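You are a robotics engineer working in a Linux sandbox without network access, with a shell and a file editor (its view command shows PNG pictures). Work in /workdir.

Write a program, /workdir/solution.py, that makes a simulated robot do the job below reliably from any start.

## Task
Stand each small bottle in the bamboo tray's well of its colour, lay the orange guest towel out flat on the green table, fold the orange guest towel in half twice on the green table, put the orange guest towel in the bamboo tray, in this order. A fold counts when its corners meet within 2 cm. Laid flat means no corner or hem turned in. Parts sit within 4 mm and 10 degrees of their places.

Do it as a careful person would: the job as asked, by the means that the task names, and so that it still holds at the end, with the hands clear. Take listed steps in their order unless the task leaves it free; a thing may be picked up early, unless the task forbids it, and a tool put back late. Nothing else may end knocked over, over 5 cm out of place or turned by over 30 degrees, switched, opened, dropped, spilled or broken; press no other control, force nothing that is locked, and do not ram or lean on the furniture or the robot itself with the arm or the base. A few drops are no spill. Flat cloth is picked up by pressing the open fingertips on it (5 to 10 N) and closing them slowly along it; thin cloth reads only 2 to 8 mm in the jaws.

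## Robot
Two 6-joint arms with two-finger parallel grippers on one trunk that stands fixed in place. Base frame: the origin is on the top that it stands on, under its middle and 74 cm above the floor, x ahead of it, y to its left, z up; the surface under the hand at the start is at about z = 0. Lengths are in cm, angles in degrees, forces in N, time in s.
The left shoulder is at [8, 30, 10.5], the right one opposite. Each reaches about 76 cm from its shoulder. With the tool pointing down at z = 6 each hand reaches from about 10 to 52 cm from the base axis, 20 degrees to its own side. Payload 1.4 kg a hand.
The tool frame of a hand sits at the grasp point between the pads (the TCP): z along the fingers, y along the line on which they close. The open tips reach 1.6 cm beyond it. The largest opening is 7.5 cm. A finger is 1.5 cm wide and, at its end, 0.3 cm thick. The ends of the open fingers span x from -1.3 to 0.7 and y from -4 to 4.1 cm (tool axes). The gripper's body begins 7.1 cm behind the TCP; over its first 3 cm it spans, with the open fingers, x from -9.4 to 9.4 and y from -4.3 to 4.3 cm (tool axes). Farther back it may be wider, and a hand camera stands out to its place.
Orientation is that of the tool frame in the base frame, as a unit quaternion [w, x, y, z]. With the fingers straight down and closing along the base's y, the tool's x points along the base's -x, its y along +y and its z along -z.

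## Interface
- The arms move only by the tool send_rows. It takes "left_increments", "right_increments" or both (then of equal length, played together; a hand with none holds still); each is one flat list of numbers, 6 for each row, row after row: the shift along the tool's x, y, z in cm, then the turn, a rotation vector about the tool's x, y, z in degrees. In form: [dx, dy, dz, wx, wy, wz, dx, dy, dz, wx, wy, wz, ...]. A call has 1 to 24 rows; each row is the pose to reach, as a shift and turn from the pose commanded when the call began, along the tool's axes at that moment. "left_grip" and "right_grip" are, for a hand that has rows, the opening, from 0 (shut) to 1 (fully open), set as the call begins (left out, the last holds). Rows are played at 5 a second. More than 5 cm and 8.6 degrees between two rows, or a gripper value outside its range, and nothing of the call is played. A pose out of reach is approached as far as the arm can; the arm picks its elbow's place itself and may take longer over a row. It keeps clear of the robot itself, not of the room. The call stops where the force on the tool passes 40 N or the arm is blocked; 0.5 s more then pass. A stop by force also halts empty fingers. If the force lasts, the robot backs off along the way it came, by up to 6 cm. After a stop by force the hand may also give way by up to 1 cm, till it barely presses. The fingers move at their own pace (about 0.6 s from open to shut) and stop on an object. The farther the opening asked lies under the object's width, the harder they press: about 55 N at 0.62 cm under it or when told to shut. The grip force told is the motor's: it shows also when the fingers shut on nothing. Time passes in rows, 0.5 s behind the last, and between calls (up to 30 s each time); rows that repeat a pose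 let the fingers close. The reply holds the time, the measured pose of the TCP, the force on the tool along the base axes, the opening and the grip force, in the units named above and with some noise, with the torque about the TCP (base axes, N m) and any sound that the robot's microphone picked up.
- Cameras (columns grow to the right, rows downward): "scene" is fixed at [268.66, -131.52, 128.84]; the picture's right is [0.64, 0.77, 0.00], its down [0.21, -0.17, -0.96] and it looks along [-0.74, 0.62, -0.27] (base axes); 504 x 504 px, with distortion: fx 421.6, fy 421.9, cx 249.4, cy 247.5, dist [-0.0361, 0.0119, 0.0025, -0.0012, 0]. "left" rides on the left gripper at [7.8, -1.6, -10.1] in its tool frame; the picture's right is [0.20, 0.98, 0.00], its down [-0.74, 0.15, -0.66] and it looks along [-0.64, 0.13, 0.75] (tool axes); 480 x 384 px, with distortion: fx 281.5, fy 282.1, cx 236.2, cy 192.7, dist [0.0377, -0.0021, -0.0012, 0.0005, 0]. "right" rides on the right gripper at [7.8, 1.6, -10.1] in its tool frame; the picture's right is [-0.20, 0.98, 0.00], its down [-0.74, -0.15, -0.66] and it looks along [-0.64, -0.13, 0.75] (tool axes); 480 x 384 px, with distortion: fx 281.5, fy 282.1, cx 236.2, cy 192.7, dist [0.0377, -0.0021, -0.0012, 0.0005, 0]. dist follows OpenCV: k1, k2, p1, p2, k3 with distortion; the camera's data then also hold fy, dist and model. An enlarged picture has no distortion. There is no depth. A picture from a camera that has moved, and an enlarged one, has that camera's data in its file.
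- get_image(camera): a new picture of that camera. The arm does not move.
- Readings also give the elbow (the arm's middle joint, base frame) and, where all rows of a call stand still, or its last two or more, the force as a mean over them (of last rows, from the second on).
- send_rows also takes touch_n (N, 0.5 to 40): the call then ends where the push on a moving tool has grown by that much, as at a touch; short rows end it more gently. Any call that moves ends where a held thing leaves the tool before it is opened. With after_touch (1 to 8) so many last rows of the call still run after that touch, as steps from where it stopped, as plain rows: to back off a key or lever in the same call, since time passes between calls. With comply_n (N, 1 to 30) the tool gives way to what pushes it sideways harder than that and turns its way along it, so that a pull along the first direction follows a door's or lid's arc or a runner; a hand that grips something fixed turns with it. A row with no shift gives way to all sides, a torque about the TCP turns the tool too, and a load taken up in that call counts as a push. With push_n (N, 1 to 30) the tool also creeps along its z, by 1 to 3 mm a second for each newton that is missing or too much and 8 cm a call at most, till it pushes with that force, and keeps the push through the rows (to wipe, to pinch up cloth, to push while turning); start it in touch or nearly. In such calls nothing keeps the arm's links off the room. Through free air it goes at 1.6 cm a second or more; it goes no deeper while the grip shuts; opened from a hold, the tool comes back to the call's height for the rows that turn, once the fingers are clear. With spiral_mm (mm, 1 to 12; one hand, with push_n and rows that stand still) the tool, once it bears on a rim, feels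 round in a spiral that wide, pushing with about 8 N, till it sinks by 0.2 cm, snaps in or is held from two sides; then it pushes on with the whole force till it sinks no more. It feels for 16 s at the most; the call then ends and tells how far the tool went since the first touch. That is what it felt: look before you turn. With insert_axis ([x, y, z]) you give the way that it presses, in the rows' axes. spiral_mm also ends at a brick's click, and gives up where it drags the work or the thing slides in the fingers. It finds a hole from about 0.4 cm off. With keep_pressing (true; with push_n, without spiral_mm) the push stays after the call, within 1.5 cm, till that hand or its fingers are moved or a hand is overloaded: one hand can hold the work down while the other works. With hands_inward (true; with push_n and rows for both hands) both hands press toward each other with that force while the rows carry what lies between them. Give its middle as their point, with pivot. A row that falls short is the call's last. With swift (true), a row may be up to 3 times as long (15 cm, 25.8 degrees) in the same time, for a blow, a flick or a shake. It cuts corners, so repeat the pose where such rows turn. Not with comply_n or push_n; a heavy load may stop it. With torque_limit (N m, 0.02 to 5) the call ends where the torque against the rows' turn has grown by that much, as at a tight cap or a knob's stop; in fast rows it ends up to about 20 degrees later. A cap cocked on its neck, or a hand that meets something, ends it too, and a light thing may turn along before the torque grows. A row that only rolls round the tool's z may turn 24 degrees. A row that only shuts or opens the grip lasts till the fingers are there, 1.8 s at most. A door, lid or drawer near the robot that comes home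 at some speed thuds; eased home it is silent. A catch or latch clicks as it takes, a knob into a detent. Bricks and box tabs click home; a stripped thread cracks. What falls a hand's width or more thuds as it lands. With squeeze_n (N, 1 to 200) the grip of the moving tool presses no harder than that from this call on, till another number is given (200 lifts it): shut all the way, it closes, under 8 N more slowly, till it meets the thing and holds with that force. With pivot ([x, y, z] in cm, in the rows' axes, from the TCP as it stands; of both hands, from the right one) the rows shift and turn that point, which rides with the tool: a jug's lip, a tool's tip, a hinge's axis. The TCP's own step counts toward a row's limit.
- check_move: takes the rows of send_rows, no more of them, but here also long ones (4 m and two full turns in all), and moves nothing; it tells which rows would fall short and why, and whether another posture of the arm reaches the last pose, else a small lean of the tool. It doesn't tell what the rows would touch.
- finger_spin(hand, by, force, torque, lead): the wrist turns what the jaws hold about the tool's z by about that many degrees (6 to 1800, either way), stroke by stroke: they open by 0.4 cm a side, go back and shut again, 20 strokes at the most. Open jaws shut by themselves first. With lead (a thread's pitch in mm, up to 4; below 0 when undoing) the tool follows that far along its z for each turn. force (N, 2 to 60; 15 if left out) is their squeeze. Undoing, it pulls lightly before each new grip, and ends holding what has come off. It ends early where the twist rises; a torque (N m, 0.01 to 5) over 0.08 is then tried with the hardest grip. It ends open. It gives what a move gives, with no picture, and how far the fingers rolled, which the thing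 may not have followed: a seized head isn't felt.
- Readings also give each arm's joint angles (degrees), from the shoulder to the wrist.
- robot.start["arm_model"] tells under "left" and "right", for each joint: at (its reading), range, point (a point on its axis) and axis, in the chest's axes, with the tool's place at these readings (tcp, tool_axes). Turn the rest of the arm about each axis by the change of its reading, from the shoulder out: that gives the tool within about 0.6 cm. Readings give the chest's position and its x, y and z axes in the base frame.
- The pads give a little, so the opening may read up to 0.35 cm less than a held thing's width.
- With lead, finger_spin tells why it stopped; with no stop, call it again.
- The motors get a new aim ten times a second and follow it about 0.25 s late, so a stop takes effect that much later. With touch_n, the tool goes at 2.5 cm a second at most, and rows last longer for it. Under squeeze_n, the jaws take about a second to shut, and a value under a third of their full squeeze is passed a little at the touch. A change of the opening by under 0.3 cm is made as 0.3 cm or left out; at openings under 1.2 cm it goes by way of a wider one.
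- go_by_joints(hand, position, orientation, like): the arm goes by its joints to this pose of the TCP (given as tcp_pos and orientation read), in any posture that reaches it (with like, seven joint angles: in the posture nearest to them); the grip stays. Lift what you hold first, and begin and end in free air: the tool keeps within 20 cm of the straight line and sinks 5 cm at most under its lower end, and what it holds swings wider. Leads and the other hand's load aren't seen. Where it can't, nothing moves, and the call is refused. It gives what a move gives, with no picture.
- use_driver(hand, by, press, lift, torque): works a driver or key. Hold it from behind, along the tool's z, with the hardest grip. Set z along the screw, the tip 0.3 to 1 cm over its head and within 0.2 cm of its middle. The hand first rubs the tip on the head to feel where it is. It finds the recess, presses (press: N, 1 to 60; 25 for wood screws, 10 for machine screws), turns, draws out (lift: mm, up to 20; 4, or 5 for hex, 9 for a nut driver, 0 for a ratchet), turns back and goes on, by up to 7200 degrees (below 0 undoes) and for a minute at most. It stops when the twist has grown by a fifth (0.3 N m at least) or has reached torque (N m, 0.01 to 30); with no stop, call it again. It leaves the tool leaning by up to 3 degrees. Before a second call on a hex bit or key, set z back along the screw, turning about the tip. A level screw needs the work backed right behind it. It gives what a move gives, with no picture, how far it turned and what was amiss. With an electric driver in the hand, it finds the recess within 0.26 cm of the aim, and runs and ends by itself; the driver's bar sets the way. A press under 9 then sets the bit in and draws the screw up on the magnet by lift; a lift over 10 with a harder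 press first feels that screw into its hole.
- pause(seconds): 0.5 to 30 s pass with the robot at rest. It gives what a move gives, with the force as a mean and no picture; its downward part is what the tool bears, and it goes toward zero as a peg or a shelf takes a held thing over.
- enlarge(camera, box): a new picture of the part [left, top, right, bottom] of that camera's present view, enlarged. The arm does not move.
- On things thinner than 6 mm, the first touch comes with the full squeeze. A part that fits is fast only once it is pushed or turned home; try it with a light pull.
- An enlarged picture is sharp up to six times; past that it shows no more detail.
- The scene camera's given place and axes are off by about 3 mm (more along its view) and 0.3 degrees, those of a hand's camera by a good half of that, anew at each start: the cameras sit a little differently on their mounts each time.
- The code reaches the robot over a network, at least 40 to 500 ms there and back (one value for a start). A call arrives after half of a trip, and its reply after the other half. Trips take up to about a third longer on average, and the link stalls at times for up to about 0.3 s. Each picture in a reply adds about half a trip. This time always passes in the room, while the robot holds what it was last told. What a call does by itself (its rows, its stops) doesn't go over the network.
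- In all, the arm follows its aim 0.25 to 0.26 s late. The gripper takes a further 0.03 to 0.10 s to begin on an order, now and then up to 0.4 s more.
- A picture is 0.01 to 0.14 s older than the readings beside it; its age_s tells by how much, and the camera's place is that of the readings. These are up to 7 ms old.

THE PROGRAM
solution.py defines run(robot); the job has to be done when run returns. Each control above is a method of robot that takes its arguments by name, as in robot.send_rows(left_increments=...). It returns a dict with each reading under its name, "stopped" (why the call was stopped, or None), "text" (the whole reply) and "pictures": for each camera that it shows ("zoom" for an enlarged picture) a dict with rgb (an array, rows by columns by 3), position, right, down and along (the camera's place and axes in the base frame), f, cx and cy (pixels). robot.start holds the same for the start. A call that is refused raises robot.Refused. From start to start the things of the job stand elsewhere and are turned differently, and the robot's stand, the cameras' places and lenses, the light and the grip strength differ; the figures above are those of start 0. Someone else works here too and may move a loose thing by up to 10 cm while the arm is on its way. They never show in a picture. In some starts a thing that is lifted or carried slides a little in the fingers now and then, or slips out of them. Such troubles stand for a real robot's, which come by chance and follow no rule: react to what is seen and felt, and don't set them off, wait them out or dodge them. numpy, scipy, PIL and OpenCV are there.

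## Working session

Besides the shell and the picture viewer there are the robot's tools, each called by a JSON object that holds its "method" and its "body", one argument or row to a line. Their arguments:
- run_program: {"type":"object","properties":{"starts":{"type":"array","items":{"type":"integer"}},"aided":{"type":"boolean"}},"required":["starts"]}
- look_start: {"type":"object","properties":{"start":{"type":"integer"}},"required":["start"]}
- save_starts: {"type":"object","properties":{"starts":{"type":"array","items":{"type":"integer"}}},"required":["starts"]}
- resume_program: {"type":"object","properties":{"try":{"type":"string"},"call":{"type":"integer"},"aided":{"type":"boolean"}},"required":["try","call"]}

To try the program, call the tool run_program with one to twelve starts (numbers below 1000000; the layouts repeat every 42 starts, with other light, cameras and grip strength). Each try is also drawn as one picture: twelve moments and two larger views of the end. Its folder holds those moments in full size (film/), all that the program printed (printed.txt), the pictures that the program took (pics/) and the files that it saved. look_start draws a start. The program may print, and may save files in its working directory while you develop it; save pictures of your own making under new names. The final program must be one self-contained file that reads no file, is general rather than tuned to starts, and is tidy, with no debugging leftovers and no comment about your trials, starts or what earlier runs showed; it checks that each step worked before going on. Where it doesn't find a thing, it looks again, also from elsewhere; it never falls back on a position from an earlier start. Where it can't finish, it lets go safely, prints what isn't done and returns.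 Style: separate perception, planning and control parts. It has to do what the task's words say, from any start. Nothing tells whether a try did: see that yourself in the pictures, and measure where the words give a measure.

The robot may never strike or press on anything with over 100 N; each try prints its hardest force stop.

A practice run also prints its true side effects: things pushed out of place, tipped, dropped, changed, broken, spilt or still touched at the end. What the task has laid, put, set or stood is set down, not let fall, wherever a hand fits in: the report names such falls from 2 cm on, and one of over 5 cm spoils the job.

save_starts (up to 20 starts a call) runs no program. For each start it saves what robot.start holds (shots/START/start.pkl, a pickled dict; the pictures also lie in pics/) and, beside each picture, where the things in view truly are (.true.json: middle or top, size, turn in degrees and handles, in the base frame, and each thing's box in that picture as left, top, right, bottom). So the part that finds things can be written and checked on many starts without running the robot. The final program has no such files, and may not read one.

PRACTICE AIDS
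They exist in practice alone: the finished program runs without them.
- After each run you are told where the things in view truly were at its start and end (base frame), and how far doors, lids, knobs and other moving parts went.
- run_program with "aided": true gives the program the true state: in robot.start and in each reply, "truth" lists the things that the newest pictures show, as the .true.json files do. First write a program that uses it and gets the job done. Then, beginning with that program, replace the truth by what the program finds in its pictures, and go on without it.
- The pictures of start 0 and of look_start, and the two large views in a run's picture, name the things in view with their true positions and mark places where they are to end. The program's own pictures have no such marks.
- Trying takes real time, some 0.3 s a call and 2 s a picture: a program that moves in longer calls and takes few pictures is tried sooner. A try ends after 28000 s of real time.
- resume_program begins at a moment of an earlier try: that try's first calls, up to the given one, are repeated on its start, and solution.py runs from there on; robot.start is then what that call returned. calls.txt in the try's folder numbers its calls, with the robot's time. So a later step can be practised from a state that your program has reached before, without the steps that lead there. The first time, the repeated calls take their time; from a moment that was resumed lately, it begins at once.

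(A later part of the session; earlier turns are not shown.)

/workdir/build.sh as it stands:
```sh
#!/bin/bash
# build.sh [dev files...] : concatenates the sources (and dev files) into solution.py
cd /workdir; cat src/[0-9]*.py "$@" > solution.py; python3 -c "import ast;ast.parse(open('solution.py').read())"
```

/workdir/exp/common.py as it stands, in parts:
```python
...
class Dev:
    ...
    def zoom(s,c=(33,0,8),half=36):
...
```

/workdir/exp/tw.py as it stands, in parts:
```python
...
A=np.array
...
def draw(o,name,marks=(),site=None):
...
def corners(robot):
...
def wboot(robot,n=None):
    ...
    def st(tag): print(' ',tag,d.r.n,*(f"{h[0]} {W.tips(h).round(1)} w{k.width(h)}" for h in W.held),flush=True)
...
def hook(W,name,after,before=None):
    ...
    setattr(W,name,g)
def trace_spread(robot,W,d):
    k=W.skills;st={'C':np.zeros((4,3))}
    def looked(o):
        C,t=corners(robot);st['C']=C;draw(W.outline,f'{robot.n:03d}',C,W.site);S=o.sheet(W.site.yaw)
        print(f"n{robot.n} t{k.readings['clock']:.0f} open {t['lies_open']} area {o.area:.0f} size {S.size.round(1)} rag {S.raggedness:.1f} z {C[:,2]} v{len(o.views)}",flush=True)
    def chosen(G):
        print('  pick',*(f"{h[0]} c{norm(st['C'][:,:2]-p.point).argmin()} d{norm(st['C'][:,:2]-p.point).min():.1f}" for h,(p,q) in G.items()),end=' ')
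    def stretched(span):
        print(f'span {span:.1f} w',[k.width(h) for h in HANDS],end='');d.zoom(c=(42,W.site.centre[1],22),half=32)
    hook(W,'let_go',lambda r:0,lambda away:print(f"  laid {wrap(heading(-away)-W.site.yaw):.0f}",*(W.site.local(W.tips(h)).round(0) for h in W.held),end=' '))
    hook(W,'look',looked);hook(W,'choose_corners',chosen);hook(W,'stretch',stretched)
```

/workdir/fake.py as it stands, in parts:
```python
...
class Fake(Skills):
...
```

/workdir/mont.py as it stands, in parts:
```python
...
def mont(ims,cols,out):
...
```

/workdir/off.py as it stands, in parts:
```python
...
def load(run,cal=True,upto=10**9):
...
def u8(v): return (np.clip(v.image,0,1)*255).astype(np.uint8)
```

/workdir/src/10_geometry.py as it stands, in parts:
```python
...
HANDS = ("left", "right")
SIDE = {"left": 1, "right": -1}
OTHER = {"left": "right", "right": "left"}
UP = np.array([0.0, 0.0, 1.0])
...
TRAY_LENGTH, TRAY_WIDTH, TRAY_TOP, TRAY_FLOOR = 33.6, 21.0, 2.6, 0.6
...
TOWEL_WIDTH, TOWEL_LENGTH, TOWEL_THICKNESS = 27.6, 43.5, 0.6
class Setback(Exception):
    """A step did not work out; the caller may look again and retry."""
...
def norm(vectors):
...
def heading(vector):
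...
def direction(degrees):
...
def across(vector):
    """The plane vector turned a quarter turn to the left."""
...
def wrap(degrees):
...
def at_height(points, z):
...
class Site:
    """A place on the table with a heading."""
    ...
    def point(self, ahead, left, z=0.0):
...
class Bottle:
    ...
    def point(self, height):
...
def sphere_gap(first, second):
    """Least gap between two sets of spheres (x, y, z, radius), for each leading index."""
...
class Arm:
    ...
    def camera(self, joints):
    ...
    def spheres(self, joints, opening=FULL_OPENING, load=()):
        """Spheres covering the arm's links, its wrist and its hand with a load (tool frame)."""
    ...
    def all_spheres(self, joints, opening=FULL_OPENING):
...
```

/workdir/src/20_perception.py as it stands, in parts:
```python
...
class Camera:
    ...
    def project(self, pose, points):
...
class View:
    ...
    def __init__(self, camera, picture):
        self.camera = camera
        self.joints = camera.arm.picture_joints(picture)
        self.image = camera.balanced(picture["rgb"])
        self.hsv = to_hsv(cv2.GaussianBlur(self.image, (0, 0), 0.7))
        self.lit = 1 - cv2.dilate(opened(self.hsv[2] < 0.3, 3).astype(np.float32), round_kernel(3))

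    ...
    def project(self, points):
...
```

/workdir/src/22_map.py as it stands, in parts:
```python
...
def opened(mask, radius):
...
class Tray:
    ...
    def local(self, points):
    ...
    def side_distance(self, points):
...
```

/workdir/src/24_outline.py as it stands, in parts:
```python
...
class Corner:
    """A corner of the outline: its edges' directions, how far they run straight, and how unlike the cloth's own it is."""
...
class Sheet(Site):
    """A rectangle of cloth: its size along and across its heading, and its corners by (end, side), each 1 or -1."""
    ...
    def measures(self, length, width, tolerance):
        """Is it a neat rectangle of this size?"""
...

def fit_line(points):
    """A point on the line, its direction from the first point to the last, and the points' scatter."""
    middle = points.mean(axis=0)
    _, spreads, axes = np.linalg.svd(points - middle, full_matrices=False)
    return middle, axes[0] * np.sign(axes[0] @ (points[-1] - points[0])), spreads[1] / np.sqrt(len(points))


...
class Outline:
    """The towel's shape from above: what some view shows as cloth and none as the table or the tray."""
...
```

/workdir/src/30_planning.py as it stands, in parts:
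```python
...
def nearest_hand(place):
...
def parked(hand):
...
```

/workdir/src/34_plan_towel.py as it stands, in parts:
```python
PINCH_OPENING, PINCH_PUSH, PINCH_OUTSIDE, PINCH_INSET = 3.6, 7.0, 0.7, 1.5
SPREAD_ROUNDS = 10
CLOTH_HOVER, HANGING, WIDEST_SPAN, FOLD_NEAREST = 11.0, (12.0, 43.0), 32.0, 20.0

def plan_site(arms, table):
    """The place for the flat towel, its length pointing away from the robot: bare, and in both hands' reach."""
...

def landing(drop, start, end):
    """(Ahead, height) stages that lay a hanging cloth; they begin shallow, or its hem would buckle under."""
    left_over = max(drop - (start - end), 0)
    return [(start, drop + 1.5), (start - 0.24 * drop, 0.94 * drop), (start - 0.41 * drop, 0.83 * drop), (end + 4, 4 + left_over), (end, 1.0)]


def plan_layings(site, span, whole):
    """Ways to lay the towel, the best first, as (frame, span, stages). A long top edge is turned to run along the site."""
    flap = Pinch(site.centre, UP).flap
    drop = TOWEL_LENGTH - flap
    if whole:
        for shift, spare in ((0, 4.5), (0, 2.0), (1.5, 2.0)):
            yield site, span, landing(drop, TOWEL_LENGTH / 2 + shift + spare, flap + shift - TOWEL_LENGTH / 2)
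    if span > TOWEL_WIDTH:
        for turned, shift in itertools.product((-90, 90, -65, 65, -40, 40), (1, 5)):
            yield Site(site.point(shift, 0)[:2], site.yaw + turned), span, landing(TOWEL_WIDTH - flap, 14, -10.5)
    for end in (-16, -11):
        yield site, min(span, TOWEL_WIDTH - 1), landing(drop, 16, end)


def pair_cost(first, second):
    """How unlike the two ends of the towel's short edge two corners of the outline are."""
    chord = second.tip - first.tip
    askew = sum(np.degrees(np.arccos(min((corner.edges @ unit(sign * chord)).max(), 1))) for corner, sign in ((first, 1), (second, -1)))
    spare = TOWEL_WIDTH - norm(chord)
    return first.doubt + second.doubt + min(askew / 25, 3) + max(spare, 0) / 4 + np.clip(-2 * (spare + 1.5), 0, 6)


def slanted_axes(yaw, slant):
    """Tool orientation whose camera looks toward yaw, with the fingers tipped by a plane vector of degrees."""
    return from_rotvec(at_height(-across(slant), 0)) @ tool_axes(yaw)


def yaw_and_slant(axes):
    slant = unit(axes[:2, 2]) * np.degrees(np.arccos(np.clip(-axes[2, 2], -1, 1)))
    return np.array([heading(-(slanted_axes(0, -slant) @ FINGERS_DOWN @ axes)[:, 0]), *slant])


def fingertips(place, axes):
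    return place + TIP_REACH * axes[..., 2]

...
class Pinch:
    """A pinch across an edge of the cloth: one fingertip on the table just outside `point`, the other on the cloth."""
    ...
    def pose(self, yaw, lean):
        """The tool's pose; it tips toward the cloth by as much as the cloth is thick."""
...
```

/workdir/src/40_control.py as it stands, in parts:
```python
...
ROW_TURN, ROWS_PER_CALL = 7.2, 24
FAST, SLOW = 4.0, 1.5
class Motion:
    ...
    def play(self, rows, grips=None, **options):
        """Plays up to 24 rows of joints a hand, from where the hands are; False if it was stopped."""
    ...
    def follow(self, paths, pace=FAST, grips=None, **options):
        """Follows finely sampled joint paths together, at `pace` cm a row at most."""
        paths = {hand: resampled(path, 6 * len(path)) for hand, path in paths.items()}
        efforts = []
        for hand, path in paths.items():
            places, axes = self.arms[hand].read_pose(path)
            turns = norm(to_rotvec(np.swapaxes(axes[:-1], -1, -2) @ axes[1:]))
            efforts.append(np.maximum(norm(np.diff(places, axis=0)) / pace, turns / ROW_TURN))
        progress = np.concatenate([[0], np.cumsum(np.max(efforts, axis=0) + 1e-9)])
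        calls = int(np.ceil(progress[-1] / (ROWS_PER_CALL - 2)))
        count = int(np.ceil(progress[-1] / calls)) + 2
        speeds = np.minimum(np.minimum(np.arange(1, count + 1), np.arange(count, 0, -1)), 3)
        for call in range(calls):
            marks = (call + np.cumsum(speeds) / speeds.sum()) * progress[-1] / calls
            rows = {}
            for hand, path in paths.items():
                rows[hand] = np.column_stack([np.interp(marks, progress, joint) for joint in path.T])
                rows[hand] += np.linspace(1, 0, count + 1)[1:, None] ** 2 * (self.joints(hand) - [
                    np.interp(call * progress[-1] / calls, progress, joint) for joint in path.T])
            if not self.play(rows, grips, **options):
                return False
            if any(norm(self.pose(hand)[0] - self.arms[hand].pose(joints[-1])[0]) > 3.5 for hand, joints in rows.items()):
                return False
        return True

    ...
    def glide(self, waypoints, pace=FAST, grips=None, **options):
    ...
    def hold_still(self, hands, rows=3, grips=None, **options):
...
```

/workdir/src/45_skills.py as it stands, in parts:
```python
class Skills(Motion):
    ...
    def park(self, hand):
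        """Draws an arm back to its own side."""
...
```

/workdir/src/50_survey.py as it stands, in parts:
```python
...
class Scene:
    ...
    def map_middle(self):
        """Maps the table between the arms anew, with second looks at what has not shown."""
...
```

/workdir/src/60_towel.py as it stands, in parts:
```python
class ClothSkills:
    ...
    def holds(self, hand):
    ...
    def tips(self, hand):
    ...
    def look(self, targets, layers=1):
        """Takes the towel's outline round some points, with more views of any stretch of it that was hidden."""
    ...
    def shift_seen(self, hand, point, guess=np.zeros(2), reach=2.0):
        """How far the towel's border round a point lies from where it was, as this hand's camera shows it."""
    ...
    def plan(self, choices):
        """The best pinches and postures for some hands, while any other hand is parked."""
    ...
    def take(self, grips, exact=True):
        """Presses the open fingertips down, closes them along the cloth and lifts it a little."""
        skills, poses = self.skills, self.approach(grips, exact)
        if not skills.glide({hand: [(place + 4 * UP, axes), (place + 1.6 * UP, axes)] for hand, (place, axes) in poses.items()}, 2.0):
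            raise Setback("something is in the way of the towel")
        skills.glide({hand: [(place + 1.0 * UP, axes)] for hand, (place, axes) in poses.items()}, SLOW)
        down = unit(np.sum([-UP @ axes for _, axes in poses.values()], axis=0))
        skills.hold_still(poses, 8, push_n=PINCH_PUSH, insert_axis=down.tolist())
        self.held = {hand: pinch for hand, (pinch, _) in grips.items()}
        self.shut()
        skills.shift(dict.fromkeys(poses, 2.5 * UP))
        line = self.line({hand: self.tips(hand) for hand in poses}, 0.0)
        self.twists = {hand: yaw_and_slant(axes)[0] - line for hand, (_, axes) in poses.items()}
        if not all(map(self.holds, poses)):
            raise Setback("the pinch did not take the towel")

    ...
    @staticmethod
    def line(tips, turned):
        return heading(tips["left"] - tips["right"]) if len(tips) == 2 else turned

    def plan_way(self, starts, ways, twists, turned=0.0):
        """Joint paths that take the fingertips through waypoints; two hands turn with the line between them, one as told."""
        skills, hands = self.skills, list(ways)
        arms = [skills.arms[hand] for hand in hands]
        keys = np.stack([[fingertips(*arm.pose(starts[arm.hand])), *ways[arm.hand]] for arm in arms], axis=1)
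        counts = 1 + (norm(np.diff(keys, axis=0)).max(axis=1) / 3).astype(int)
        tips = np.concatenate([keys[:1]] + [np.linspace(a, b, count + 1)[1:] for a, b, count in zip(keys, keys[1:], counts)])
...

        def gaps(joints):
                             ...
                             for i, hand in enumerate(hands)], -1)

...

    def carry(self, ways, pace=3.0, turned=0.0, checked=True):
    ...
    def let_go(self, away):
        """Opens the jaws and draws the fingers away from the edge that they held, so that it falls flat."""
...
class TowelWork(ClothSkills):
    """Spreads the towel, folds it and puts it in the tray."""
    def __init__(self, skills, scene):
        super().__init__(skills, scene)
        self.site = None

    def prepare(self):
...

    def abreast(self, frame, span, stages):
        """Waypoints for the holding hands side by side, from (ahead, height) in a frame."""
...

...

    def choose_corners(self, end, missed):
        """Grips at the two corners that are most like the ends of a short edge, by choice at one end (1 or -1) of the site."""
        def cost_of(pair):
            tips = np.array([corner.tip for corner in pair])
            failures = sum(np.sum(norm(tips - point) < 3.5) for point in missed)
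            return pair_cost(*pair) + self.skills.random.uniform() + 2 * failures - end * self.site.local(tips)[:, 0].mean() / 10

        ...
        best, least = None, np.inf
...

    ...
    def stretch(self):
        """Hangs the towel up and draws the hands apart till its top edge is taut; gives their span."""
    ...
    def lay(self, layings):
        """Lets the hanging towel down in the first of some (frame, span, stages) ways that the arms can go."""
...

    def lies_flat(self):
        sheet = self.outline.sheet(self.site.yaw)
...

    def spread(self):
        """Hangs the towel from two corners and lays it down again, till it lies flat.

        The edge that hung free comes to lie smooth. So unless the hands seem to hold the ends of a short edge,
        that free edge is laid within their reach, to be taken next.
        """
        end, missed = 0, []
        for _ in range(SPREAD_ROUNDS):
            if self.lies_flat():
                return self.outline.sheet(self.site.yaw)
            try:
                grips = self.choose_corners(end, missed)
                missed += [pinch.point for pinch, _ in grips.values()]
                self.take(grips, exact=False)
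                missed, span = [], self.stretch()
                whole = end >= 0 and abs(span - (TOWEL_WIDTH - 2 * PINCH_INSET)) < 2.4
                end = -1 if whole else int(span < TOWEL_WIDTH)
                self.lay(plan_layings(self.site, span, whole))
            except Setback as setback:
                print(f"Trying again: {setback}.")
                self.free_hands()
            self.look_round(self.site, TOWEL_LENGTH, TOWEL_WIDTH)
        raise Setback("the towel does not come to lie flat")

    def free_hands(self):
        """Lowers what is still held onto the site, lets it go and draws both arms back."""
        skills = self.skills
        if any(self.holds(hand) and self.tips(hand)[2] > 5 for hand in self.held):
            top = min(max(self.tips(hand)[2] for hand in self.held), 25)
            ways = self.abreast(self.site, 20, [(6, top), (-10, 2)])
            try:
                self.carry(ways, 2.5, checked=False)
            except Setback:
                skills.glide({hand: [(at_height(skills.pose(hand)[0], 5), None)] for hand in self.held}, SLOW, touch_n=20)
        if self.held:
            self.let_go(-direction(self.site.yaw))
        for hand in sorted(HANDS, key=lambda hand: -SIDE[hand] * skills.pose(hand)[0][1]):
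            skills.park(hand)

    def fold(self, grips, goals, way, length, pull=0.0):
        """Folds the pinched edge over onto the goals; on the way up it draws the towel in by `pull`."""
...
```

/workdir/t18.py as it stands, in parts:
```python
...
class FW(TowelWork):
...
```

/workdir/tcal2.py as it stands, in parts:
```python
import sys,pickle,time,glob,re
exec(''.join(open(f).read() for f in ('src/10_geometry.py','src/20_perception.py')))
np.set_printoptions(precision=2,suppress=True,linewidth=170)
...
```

View /workdir/view/m.png

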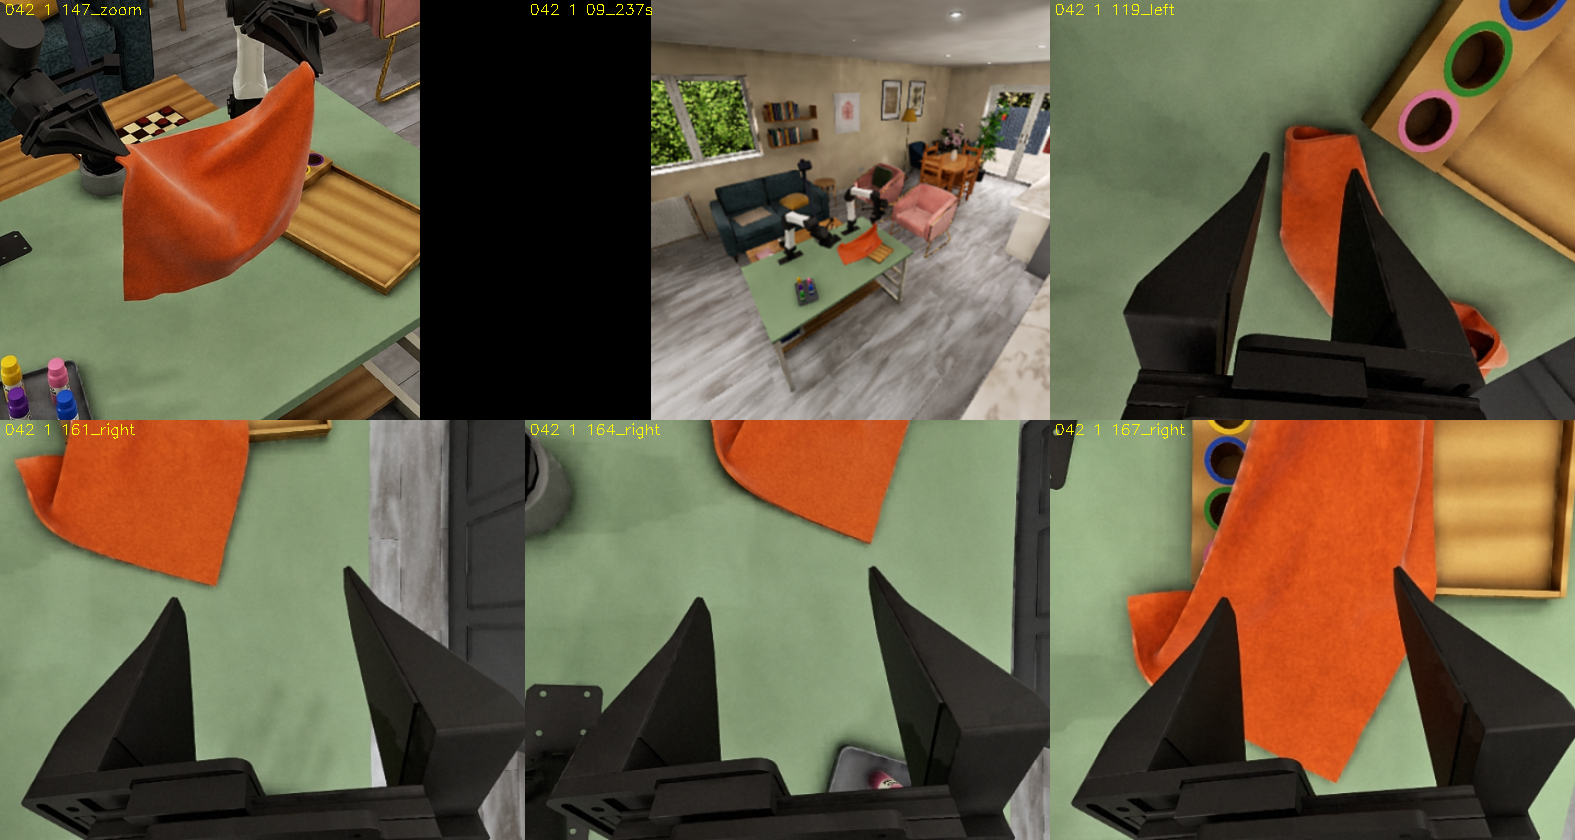

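```bash
cd /workdir; cat > t29.py <<'E'
from off import *
ims=[]
for run,ns,op in (('042_start1',None,3.6),('042_start26',None,7.5)):
    arms,V,L=load(run)
    vs=[v for v in V if 143<v.n<150] if run.endswith('1') else [v for v in V if 120<v.n<136]
    for v in vs:
        im=u8(v).copy();arm=v.camera.arm;S=arm.spheres(v.joints,op)[2][:10]
        for f in (S[:5],S[5:]):
            pts=(f[:,None,:3]+f[:,None,3:]*at_height(direction(np.arange(0,360,30)),0)@v.pose[1].T).reshape(-1,3)
            px=v.project(pts);px=px[np.abs(px).max(1)<1500]
            cv2.polylines(im,[cv2.convexHull(px.astype(np.int32))],True,(255,0,255),1)
        ims.append(im)
mont(ims,3,'view/m.png')
E
python3 t29.py
```

```text
(no output)
```

View /workdir/view/m.png

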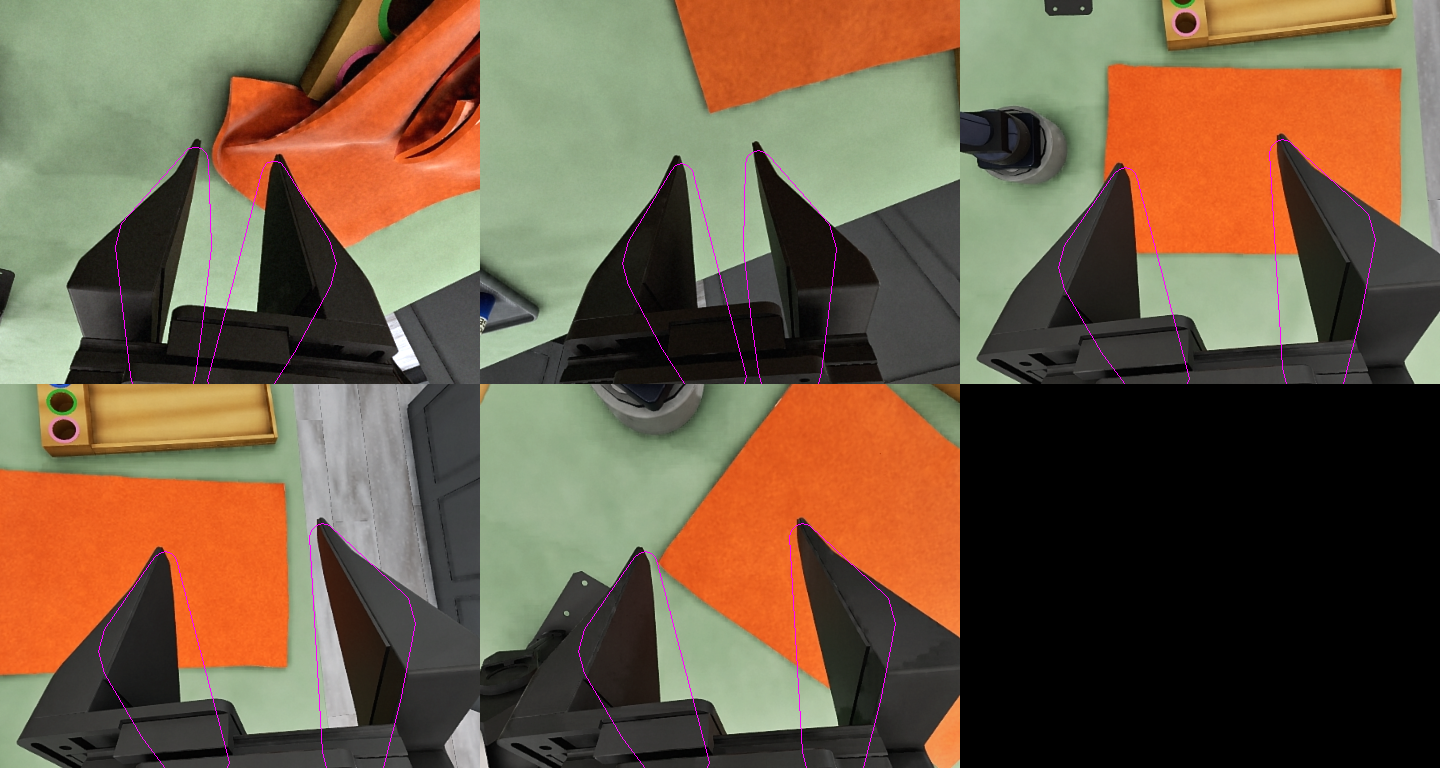

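```bash
cd /workdir; cat > exp/e18.py <<'E'
@guarded
def run(robot):
    n=8
    k,sc,d,W=wboot(robot,n);W.site=S=Site(A([34,-5.5]),-9)
    W.held={h:Pinch(0,0) for h in HANDS};line=W.line({h:W.tips(h) for h in HANDS},0);W.twists={h:yaw_and_slant(k.pose(h)[1])[0]-line for h in HANDS}
    span=25.6;s=23.75
    def tw(tag):
        d.zoom(c=(48,W.site.centre[1],6),half=22);C,o=corners(robot);C=C[np.argsort(C[:,2])[:2]];L=W.site.local(C);i=np.argsort(L[:,1])
        print(tag,'hem',np.c_[L[i],C[i,2]].round(1).tolist(),'hand',W.site.local(W.tips('left')).round(1),W.tips('left')[2].round(1),flush=True)
    go=lambda st,pace=2.5:W.carry(W.abreast(S,span,st),pace)
    for first in ([(s,36),(s-14,30)],[(s-20,22)]):
        go([(s-10,43),(s,43)],2.0);k.hold_still(HANDS,4);go(first);tw('down');a,z=first[-1]
        for i in range(1,5): go([(a-5*i,z)]);tw(f'drag{5*i}')
        go([(a-20,43)])
E
./build.sh exp/common.py exp/tw.py exp/e18.py
```

```text
(no output)
```

{"method": "resume_program", "body": {
  "try": "040_start8",
  "call": 149,
  "aided": true
}}

```text
start 8: the program ran to its end; ended at 387 s after 26 calls; force stops 0; side effects: guest towel is still touched; picture: runs/044_start8/film.png
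truly, at the start (base frame, cm): bamboo tray middle [33.5, 27.9, 1.3], turned 91.0 degrees; small hand cream bottle middle [39.2, -31.8, 4.3], turned 106.0 degrees; small bath foam bottle middle [49.9, -35.2, 4.3], turned 106.0 degrees; small shower gel bottle middle [45.2, -30.1, 4.3], turned 106.0 degrees; small sun lotion bottle middle [38.0, -38.6, 4.3], turned 106.0 degrees; small pillow mist bottle middle [43.9, -36.9, 4.3], turned 106.0 degrees; orange guest towel middle [40.5, -7.4, 2.0], its own corners [[37.7, -16.3, 0.3], [45.3, -4.3, 0.3], [49.2, 0.9, 2.8], [32.4, -15.0, 0.3]], 27% lying open; green table top [28.0, -5.0, 0.0], turned 90.0 degrees; bamboo tray top [36.2, 27.9, 0.6], turned 91.0 degrees; small grey tray middle [43.1, -33.9, 0.7], turned 106.0 degrees
truly, at the end (base frame, cm): bamboo tray middle [33.5, 27.9, 1.3], turned 91.0 degrees; small hand cream bottle middle [39.2, -31.8, 4.3], turned 106.0 degrees; small bath foam bottle middle [49.9, -35.2, 4.3], turned 106.0 degrees; small shower gel bottle middle [45.2, -30.1, 4.3], turned 106.0 degrees; small sun lotion bottle middle [38.0, -38.6, 4.3], turned 106.0 degrees; small pillow mist bottle middle [43.9, -36.9, 4.3], turned 106.0 degrees; orange guest towel middle [28.4, -5.1, 7.0], its own corners [[19.7, 9.8, 22.3], [49.0, 5.0, 0.3], [43.6, -22.3, 0.3], [15.7, -15.3, 21.4]], 71% lying open; green table top [28.0, -5.0, 0.0], turned 90.0 degrees; bamboo tray top [36.2, 27.9, 0.6], turned 91.0 degrees; small grey tray middle [43.1, -33.9, 0.7], turned 106.0 degrees
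down hem [[22.1, -15.0, 0.3], [22.9, 12.1, 0.3]] hand [10.6 12.9] 30.2
drag5 hem [[18.6, -15.6, 0.3], [17.0, 11.3, 0.3]] hand [ 4.8 12.9] 30.1
drag10 hem [[14.9, -16.0, 0.3], [17.1, 11.7, 0.3]] hand [-0.2 12.8] 30.1
drag15 hem [[14.1, -15.8, 0.3], [16.1, 11.9, 0.3]] hand [-5.3 12.8] 30.1
drag20 hem [[8.6, -15.1, 0.3], [9.5, 12.5, 0.3]] hand [-10.2  12.9] 30.0
down hem [[21.2, -15.1, 0.3], [23.0, 11.9, 0.3]] hand [ 4.6 12.6] 22.1
drag5 hem [[21.2, -15.1, 0.3], [22.8, 12.1, 0.3]] hand [-1.2 12.6] 22.2
drag10 hem [[20.5, -15.5, 0.3], [21.7, 12.4, 0.3]] hand [-6.2 12.8] 22.0
drag15 hem [[16.8, -15.4, 0.3], [18.2, 12.4, 0.3]] hand [-11.3  12.7] 22.1
drag20 hem [[12.1, -15.1, 0.3], [13.2, 12.7, 0.3]] hand [-16.3  12.7] 22.1
FAILED 26 Setback('there is no clear way for the hands with the towel') ['run:2236', '<lambda>:2232', 'carry:1881', 'plan_way:1877']
```

```bash
cd /workdir; ls runs/042_start3/pics/*zoom*.png | tail -1; python3 pm.py -c6 -h260 '044_start8/pics/*zoom*.png' "$(cd runs; ls 042_start3/pics/*zoom*.png | tail -1)" "$(cd runs; ls 042_start39/pics/*zoom*.png | tail -2 | head -1)"
```

```text
runs/042_start3/pics/306_zoom.png
13
```

View /workdir/view/m.png

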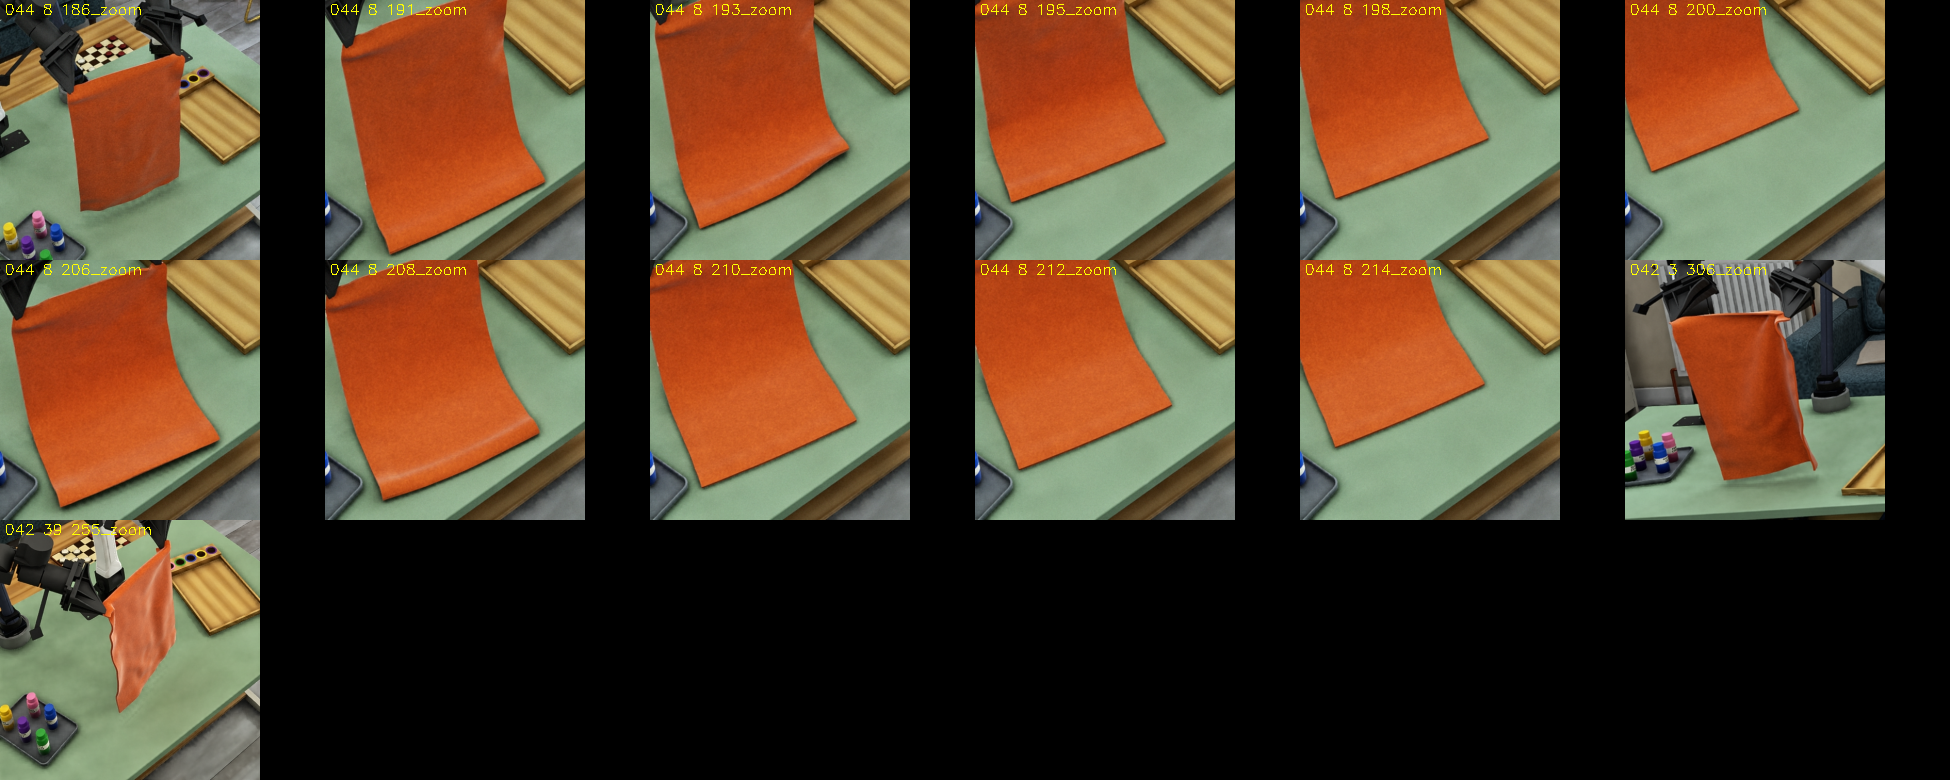

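```bash
cd /workdir; cat > ed.py <<'E'
def sub(f,a,b):
    s=open(f).read();assert s.count(a)==1,(f,a,s.count(a));open(f,'w').write(s.replace(a,b))
def between(f,a,b,new):
    s=open(f).read();i=s.index(a);j=s.index(b,i) if b else len(s);open(f,'w').write(s[:i]+new+s[j:])
E
python3 - <<'E'
from ed import *
sub('src/20_perception.py','opened(self.hsv[2] < 0.3, 3)','opened(self.hsv[2] < np.where(self.hsv[1] < 0.35, 0.46, 0.3), 4)')
f='src/40_control.py'
between(f,'        calls = int(np.ceil(progress[-1]','    def line(','''        ends = self.call_ends(paths, progress)
        for first, last in zip(ends, ends[1:]):
            count = int(np.ceil(last - first)) + 2
            speeds = np.minimum(np.minimum(np.arange(1, count + 1), np.arange(count, 0, -1)), 3)
            marks = first + np.cumsum([0, *speeds]) / speeds.sum() * (last - first)
            rows = {}
            for hand, path in paths.items():
                joints = np.column_stack([np.interp(marks, progress, joint) for joint in path.T])
                rows[hand] = (joints + np.linspace(1, 0, count + 1)[:, None] ** 2 * (self.joints(hand) - joints[0]))[1:]
            if not self.play(rows, grips, **options):
                return False
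            if any(norm(self.pose(hand)[0] - self.arms[hand].pose(joints[-1])[0]) > 3.5 for hand, joints in rows.items()):
                return False
        return True

    def call_ends(self, paths, progress):
        """Where to split paths into calls. The robot keeps each arm clear of where the other stood as the call began."""
        breaks = [0]
        if len(paths) == 2:
            first, second = (self.arms[hand].all_spheres(path, self.width(hand)) for hand, path in paths.items())
            for now in range(len(progress)):
                then = breaks[-1]
                gap = min(sphere_gap(first[now], second[then]), sphere_gap(first[then], second[now]))
                if gap < min(1.5, sphere_gap(first[now], second[now]) - 0.7) and progress[then] + 0.5 < progress[now] < progress[-1]:
                    breaks.append(now)
        marks = progress[breaks + [-1]]
        return [0, *(end for a, b in zip(marks, marks[1:]) for end in np.linspace(a, b, 2 + int((b - a) / (ROWS_PER_CALL - 2)))[1:])]

''')
f='src/34_plan_towel.py'
between(f,'def landing(','def pair_cost(','''def landing(drop, start, end):
    """(Ahead, height) stages that lay a hanging cloth; they begin shallow, or its hem would buckle under."""
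    stages = [(start, drop + 1.5), (start - 0.24 * drop, 0.94 * drop)]
    if start - end < 0.9 * drop:
        return stages + [(end + 2, 0.63 * drop), (end, 1.0)]
    return stages + [(start - 0.41 * drop, 0.83 * drop), (end + 4, 4), (end, 1.0)]


def plan_layings(site, span, whole):
    """Ways to lay the towel, the best first, as (frame, span, stages). A long top edge is turned to run along the site."""
    flap = Pinch(site.centre, UP).flap
    drop = TOWEL_LENGTH - flap
    if whole:
        for shift, spare in ((0, 5.0), (0, 2.0), (1.5, 2.0), (3, 2.0)):
            yield site, span, landing(drop, TOWEL_LENGTH / 2 + shift + spare, flap + shift - TOWEL_LENGTH / 2)
    if span > TOWEL_WIDTH:
        for turned, shift in itertools.product((-90, 90, -65, 65, -40, 40), (1, 5)):
            yield Site(site.point(shift, 0)[:2], site.yaw + turned), span, landing(TOWEL_WIDTH - flap, 14, -10.5)
    for start, end in ((22, -13), (16, -9)):
        yield site, min(span, TOWEL_WIDTH - 1), landing(drop, start, end)


def turning_over(ends, way, length, layers):
    """Waypoints that fold an edge over a cloth of this length, down onto the ends: those before a last look, and after."""
    top = 2 * layers * TOWEL_THICKNESS
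    peak = [(length / 2 - 1.5, 0.69 * length)] if layers == 1 else []
    parts = [*peak, (length / 2 - 0.5, length / 2 - 7), (length / 5, top + 0.22 * length)], [(2.5, top + 3), (0, top + 0.3)]
    return [{hand: [at_height(end - back * way, z) for back, z in part] for hand, end in ends.items()} for part in parts]


@dataclass
class Fold:
    """Pinches, the points of the lower layer that they are to meet, and a sideways slip of the upper layer against it."""
    pinches: dict
    goals: dict
    length: float
    pull: float = 0.0

    @property
    def way(self):
        return self.pinches["left"].inward

    def waypoints(self, shifts=None):
        pinch = self.pinches["left"]
        shifts = shifts or dict.fromkeys(HANDS, -self.pull * self.way)
        ends = {hand: self.goals[hand] + shifts[hand] - self.way * pinch.flap for hand in HANDS}
        return turning_over(ends, self.way, self.length, pinch.layers)


def plan_first_fold(sheet, pull, side):
    """The near edge onto the far one, drawing the towel in by `pull`; a little askew, which the second fold evens out."""
    way = direction(sheet.yaw)
    pinches = {hand: Pinch(sheet.corners[-1, SIDE[hand]].tip - SIDE[hand] * PINCH_INSET * across(way), way) for hand in HANDS}
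    goals = {hand: sheet.corners[1, SIDE[hand]].tip - (SIDE[hand] * (PINCH_INSET - 0.35) + side * LAYER_SLIP) * across(way) for hand in HANDS}
    return Fold(pinches, goals, TOWEL_LENGTH, pull)


def plan_second_fold(sheet, side, near_hand):
    """One side of the halved towel onto the other."""
    along = direction(sheet.yaw)
    way, ends = -side * across(along), {near_hand: -1, OTHER[near_hand]: 1}
    places = {edge: {hand: sheet.corners[end, edge].tip - end * PINCH_INSET * along for hand, end in ends.items()} for edge in (1, -1)}
    return Fold({hand: Pinch(place, way, 2) for hand, place in places[side].items()},
                {hand: place - 0.4 * way for hand, place in places[-side].items()}, TOWEL_WIDTH)


''')
sub(f,'SPREAD_ROUNDS = 10\n','TOWEL_MOVES, LAYER_SLIP = 24, 0.9\nSHEET_SIZES = {1: (TOWEL_LENGTH, TOWEL_WIDTH), 2: (21.4, 28.2), 3: (21.5, 14.2)}\n')
sub('src/24_outline.py','def fit_line(','''def ideal_sheet(centre, yaw, size):
    frame, axes = Site(centre, yaw), direction(yaw + np.array([0, 90]))
    corners = {key: Corner(frame.point(*np.multiply(key, size) / 2)[:2], -np.array(key)[:, None] * axes, np.array(size), 0.0)
               for key in itertools.product((1, -1), repeat=2)}
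    return Sheet(centre, yaw, np.array(size), corners, 0.0)


def fit_line(''')
f='src/60_towel.py'
sub(f,'''        line = self.line({hand: self.tips(hand) for hand in poses}, 0.0)
        self.twists = {hand: yaw_and_slant(axes)[0] - line for hand, (_, axes) in poses.items()}
''','''        self.twists = self.twists_of(grips)
''')
sub(f,'''    def plan_way(self''','''    def twists_of(self, grips):
        """Each hand's yaw against the line between the hands."""
        line = self.line({hand: pinch.point for hand, (pinch, _) in grips.items()}, 0.0)
        return {hand: yaw_and_slant(self.skills.arms[hand].pose(joints)[1])[0] - line for hand, (_, joints) in grips.items()}

    def plan_way(self''')
between(f,'        self.site = None\n','    def abreast','''        self.site = self.expected = None
        self.smooth_end, self.missed, self.side = 0, [], 1

    def run(self):
        """Takes the step that is due, and after each looks how far the work has got."""
        steps, stage = (self.spread, self.halve, self.quarter, self.stow), 0
        self.prepare()
        for _ in range(TOWEL_MOVES):
            try:
                steps[stage]()
            except Setback as setback:
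                print(f"Trying again: {setback}.")
                self.free_hands()
            stage = self.review(stage)
            if stage == len(steps):
                return
        raise Setback("the towel does not come to lie as it should")

    def prepare(self):
        views = self.scene.map_middle()
        self.site = plan_site(self.skills.arms.values(), self.scene.table)
        self.look(Outline(views, self.scene.table).border[::15])

    def review(self, stage):
        """The stage reached after a step: the next one, the same one, or else the very first."""
        place, layers = self.expected
        ahead, left = np.mgrid[-1:1:9j, -1:1:5j].reshape(2, -1) * (place.size[:, None] / 2 + 2)
        self.look(place.point(ahead, left), layers)
        return next((reached for reached in (stage + 1, stage) if reached and self.has_reached(reached)), 0)

    def sheet(self):
        return self.outline.sheet(self.site.yaw)

    def has_reached(self, stage):
        if stage == 4:
            return self.scene.tray.side_distance(self.outline.border).max() < 0.5
        return self.sheet().measures(*SHEET_SIZES[stage], 1.4 if stage == 1 else 2.0) and self.scene.table.room(self.outline.border).min() > -0.7

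''')
sub(f,'''    def choose_corners(self, end, missed):
        """Grips at the two corners that are most like the ends of a short edge, by choice at one end (1 or -1) of the site."""''','''    def choose_corners(self):
        """Grips at the two corners that are most like the ends of a short edge, by choice where the towel lies smooth."""''')
sub(f,'for point in missed)','for point in self.missed)')
sub(f,'- end * self.site.local','- self.smooth_end * self.site.local')
between(f,'    def lies_flat(self)',None,'''    def spread(self):
        """Hangs the towel from two corners and lays it down again.

        The edge that hung free comes to lie smooth. So unless the hands seem to hold the ends of a short edge,
        that free edge is laid within their reach, to be taken next.
        """
        self.expected = ideal_sheet(self.site.centre, self.site.yaw, SHEET_SIZES[1]), 1
        grips = self.choose_corners()
        self.missed += [pinch.point for pinch, _ in grips.values()]
        self.take(grips, exact=False)
        end, self.smooth_end, self.missed = self.smooth_end, 0, []
        span = self.stretch()
        whole = end >= 0 and abs(span - (TOWEL_WIDTH - 2 * PINCH_INSET)) < 2.4
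        self.lay(plan_layings(self.site, span, whole))
        self.smooth_end = -1 if whole else int(span < TOWEL_WIDTH)

    def free_hands(self):
        """Lowers what is still held onto the site, lets it go and draws both arms back."""
        skills = self.skills
        if any(self.holds(hand) and self.tips(hand)[2] > 5 for hand in self.held):
            tips = np.mean([self.tips(hand) for hand in self.held], axis=0)
            stages = [(np.clip(self.site.local(tips)[0], -12, 12), min(tips[2], 35)), (-14, 2)]
            try:
                self.carry(self.abreast(self.site, 22, stages), 2.5, checked=False)
            except Setback:
                skills.glide({hand: [(at_height(skills.pose(hand)[0], 5), None)] for hand in self.held}, SLOW, touch_n=20)
        if self.held:
            self.let_go(-direction(self.site.yaw))
        for hand in sorted(HANDS, key=lambda hand: -SIDE[hand] * skills.pose(hand)[0][1]):
            skills.park(hand)

    def rehearse(self, fold):
        """The grips for a fold and their cost, which is infinite if the arms can't go the whole way."""
        grips, cost = self.plan({hand: [(pinch, 0)] for hand, pinch in fold.pinches.items()})
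        if grips is not None:
            ways = {hand: [at_height(fold.pinches[hand].point, 2.5), *(point for part in fold.waypoints() for point in part[hand])] for hand in HANDS}
            try:
                self.plan_way({hand: joints for hand, (_, joints) in grips.items()}, ways, self.twists_of(grips))
            except Setback:
                return None, np.inf
        return grips, cost

    def fold(self, fold, grips):
        """Turns the pinched edge over; before it lands, each hand looks where its goal has got to."""
        self.take(grips)
        self.carry(fold.waypoints()[0], 2.0)
        shifts = {hand: self.shift_seen(hand, fold.goals[hand], -fold.pull * fold.way, 6.0 if fold.pull else 2.5) for hand in HANDS}
        if not fold.pull:
            shifts = {hand: fold.way * (shift @ fold.way) for hand, shift in shifts.items()}
        self.carry(fold.waypoints(shifts)[1], 1.5)
        self.let_go(fold.way)

    def second_folds(self, sheet, sides):
        """The ways to fold the halved towel, as (cost, side, fold, grips); the closed side had better face the tray."""
        toward_tray = np.sign(sheet.local(self.scene.tray.bed)[1])
        for side, near_hand in itertools.product(sides, HANDS):
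            fold = plan_second_fold(sheet, side, near_hand)
            grips, cost = self.rehearse(fold)
            yield cost + 25 * (side != toward_tray), side, fold, grips

    def halve(self):
        sheet = self.sheet()
        pull = max(sheet.centre[0] - np.clip(self.scene.tray.bed[0] - TOWEL_LENGTH / 4, FOLD_NEAREST, FOLD_NEAREST + 4), 0.1)
        halved = ideal_sheet(sheet.point(TOWEL_LENGTH / 4 - pull, 0)[:2], sheet.yaw, SHEET_SIZES[2])
        self.expected = halved, 2
        self.side = min(self.second_folds(halved, (1, -1)), key=lambda option: option[0])[1]
        fold = plan_first_fold(sheet, pull, self.side)
        self.fold(fold, self.rehearse(fold)[0])

    def quarter(self):
        sheet = self.sheet()
        self.expected = ideal_sheet(sheet.point(0, -self.side * sheet.size[1] / 4)[:2], sheet.yaw, SHEET_SIZES[3]), 4
        self.fold(*min(self.second_folds(sheet, [self.side]), key=lambda option: option[0])[2:])

    def stow(self):
        """Takes the folded towel by its closed long side and draws it over the tray's rim into the bed."""
        sheet, tray = self.sheet(), self.scene.tray
        outward = self.side * across(direction(sheet.yaw))
        bed = Site(tray.bed, heading(across(tray.along) * np.sign(across(tray.along) @ (tray.bed - sheet.centre))))
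        pinch = Pinch((sheet.corners[1, self.side].tip + sheet.corners[-1, self.side].tip) / 2, -outward, 4)
        hand = nearest_hand(tray.bed)
        self.take(self.plan({hand: [(pinch, 0)]})[0])
        self.expected = ideal_sheet(tray.bed, bed.yaw + 90, SHEET_SIZES[3]), 4
        if outward @ direction(bed.yaw) < 0:
            width = sheet.size[1]
            self.carry({hand: [at_height(pinch.point - back * width * outward, z * width) for back, z in ((0.5, 0.8), (1, 0.9), (1.6, 0.7))]}, 1.5)
            outward = -outward
        entry, last = max(bed.local(self.tips(hand))[0] + 3, -TRAY_WIDTH), sheet.size[1] / 2 - pinch.flap
        self.carry({hand: [bed.point(entry, 0, 7)]}, 1.5, wrap(bed.yaw - heading(outward)))
        self.carry({hand: [bed.point(-TRAY_WIDTH / 2, 0, 8), bed.point(last - 3, 0, 7), bed.point(last, 0, TRAY_FLOOR + 2.0)]}, 1.5)
        self.let_go(direction(bed.yaw))
''')
f='exp/tw.py'
between(f,'def trace_spread',None,'''def trace_spread(robot,W,d,verbose=False):
    k=W.skills;st={'C':np.zeros((4,3)),'stage':0}
    def looked(o):
        C,t=corners(robot);st['C']=C;st['open']=t['lies_open'];draw(W.outline,f'{robot.n:03d}',C,W.site)
    def reviewed(stage):
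        C=st['C'];o=W.outline;S=o.sheet(W.site.yaw);was=st['stage'];st['stage']=stage
        print(f" n{robot.n} t{k.readings['clock']:.0f} S{was}>{stage} {st['open']} sz {S.size.round(1)} rag {S.raggedness:.1f}",end='')
        if was:
            L=S.local(C);i=np.argsort(C[:,2]+10*(L[:,1]>0)*(was==1));D=norm(C[:,None,:2]-C[:,:2])
            print(f' yaw {S.yaw:.0f} C',np.c_[L[i]-(L[i[0]] if was>1 else 0),C[i,2]].round(1).tolist(),'d',np.sort(D,1)[:,1].max().round(1) if was==1 else D.max().round(1),end='')
            d.zoom(c=(*S.centre,2),half=17)
        print(flush=True)
    def chosen(G):
        print(' ',*(f"c{norm(st['C'][:,:2]-p.point).argmin()}+{norm(st['C'][:,:2]-p.point).min():.0f}" for h,(p,q) in G.items()),end=' ')
    def stretched(span):
        print(f'span {span:.1f}',end='')
        if verbose: d.zoom(c=(42,W.site.centre[1],22),half=32)
    def folded(fold,grips):
        print(f'  fold side {W.side} pull {fold.pull:.1f} near',min(HANDS,key=lambda h:fold.pinches[h].point[0])[0],end=' ')
    def shifted(s):
        if st['stage']: print(s.round(1),end='')
    hook(W,'look',looked);hook(W,'review',reviewed);hook(W,'choose_corners',chosen);hook(W,'stretch',stretched);hook(W,'fold',lambda r:0,folded);hook(W,'shift_seen',shifted)
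    hook(W,'prepare',lambda r:print('site',W.site.centre,W.site.yaw));hook(W,'shut',lambda r:print('w',*(k.width(h) for h in W.held),end=' '))
''')
E
cat > exp/e20.py <<'E'
TOWEL_MOVES=9
@guarded
def run(robot):
    k,sc,d,W=wboot(robot);trace_spread(robot,W,d)
    W.run();print('DONE')
E
./build.sh exp/common.py exp/tw.py exp/e20.py
cat > t30.py <<'E'
from t18 import *
class Tr: 
    bed=A([40,30.]);along=A([1.,0])
class Sc(NoScene): tray=Tr()
for c,yaw,ty in (((35,0),0,30),((36.5,-5),-5,23),((34.5,-21.5),18,11),((38,-18),6,11),((31,13),21,58),((35,8),0,40)):
    site=Site(A(c,float),yaw);print(c,yaw);Tr.bed=A([40,ty*1.])
    k=Fake();W=FW(k,Sc());W.site=site;t=time.time();W.carry=lambda *a,**kw:TowelWork.carry(W,*a,**kw)
    S=ideal_sheet(site.centre,yaw,SHEET_SIZES[1])
    for step in (W.halve,W.quarter,W.stow):
        W.sheet=lambda:S;k.w=dict.fromkeys(HANDS,.4)
        try: step();print('  ',step.__name__,'ok',W.side,round(time.time()-t))
        except Setback as e: print('  ',step.__name__,e)
        S=W.expected[0];k.q={h:parked(h) for h in HANDS};W.held={}
E
python3 t30.py
```

```text
(35, 0) 0
   halve ok 1 4
   quarter ok 1 6
   stow ok 1 6
(36.5, -5) -5
   halve ok 1 7
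   quarter ok 1 11
   stow ok 1 12
(34.5, -21.5) 18
   halve ok 1 5
   quarter ok 1 8
   stow the hands can't get at the towel
(38, -18) 6
   halve ok 1 5
   quarter ok 1 8
   stow ok 1 8
(31, 13) 21
   halve ok -1 6
   quarter ok -1 8
   stow ok -1 8
(35, 8) 0
   halve the hands can't get at the towel
   quarter ok -1 8
   stow ok -1 9
```

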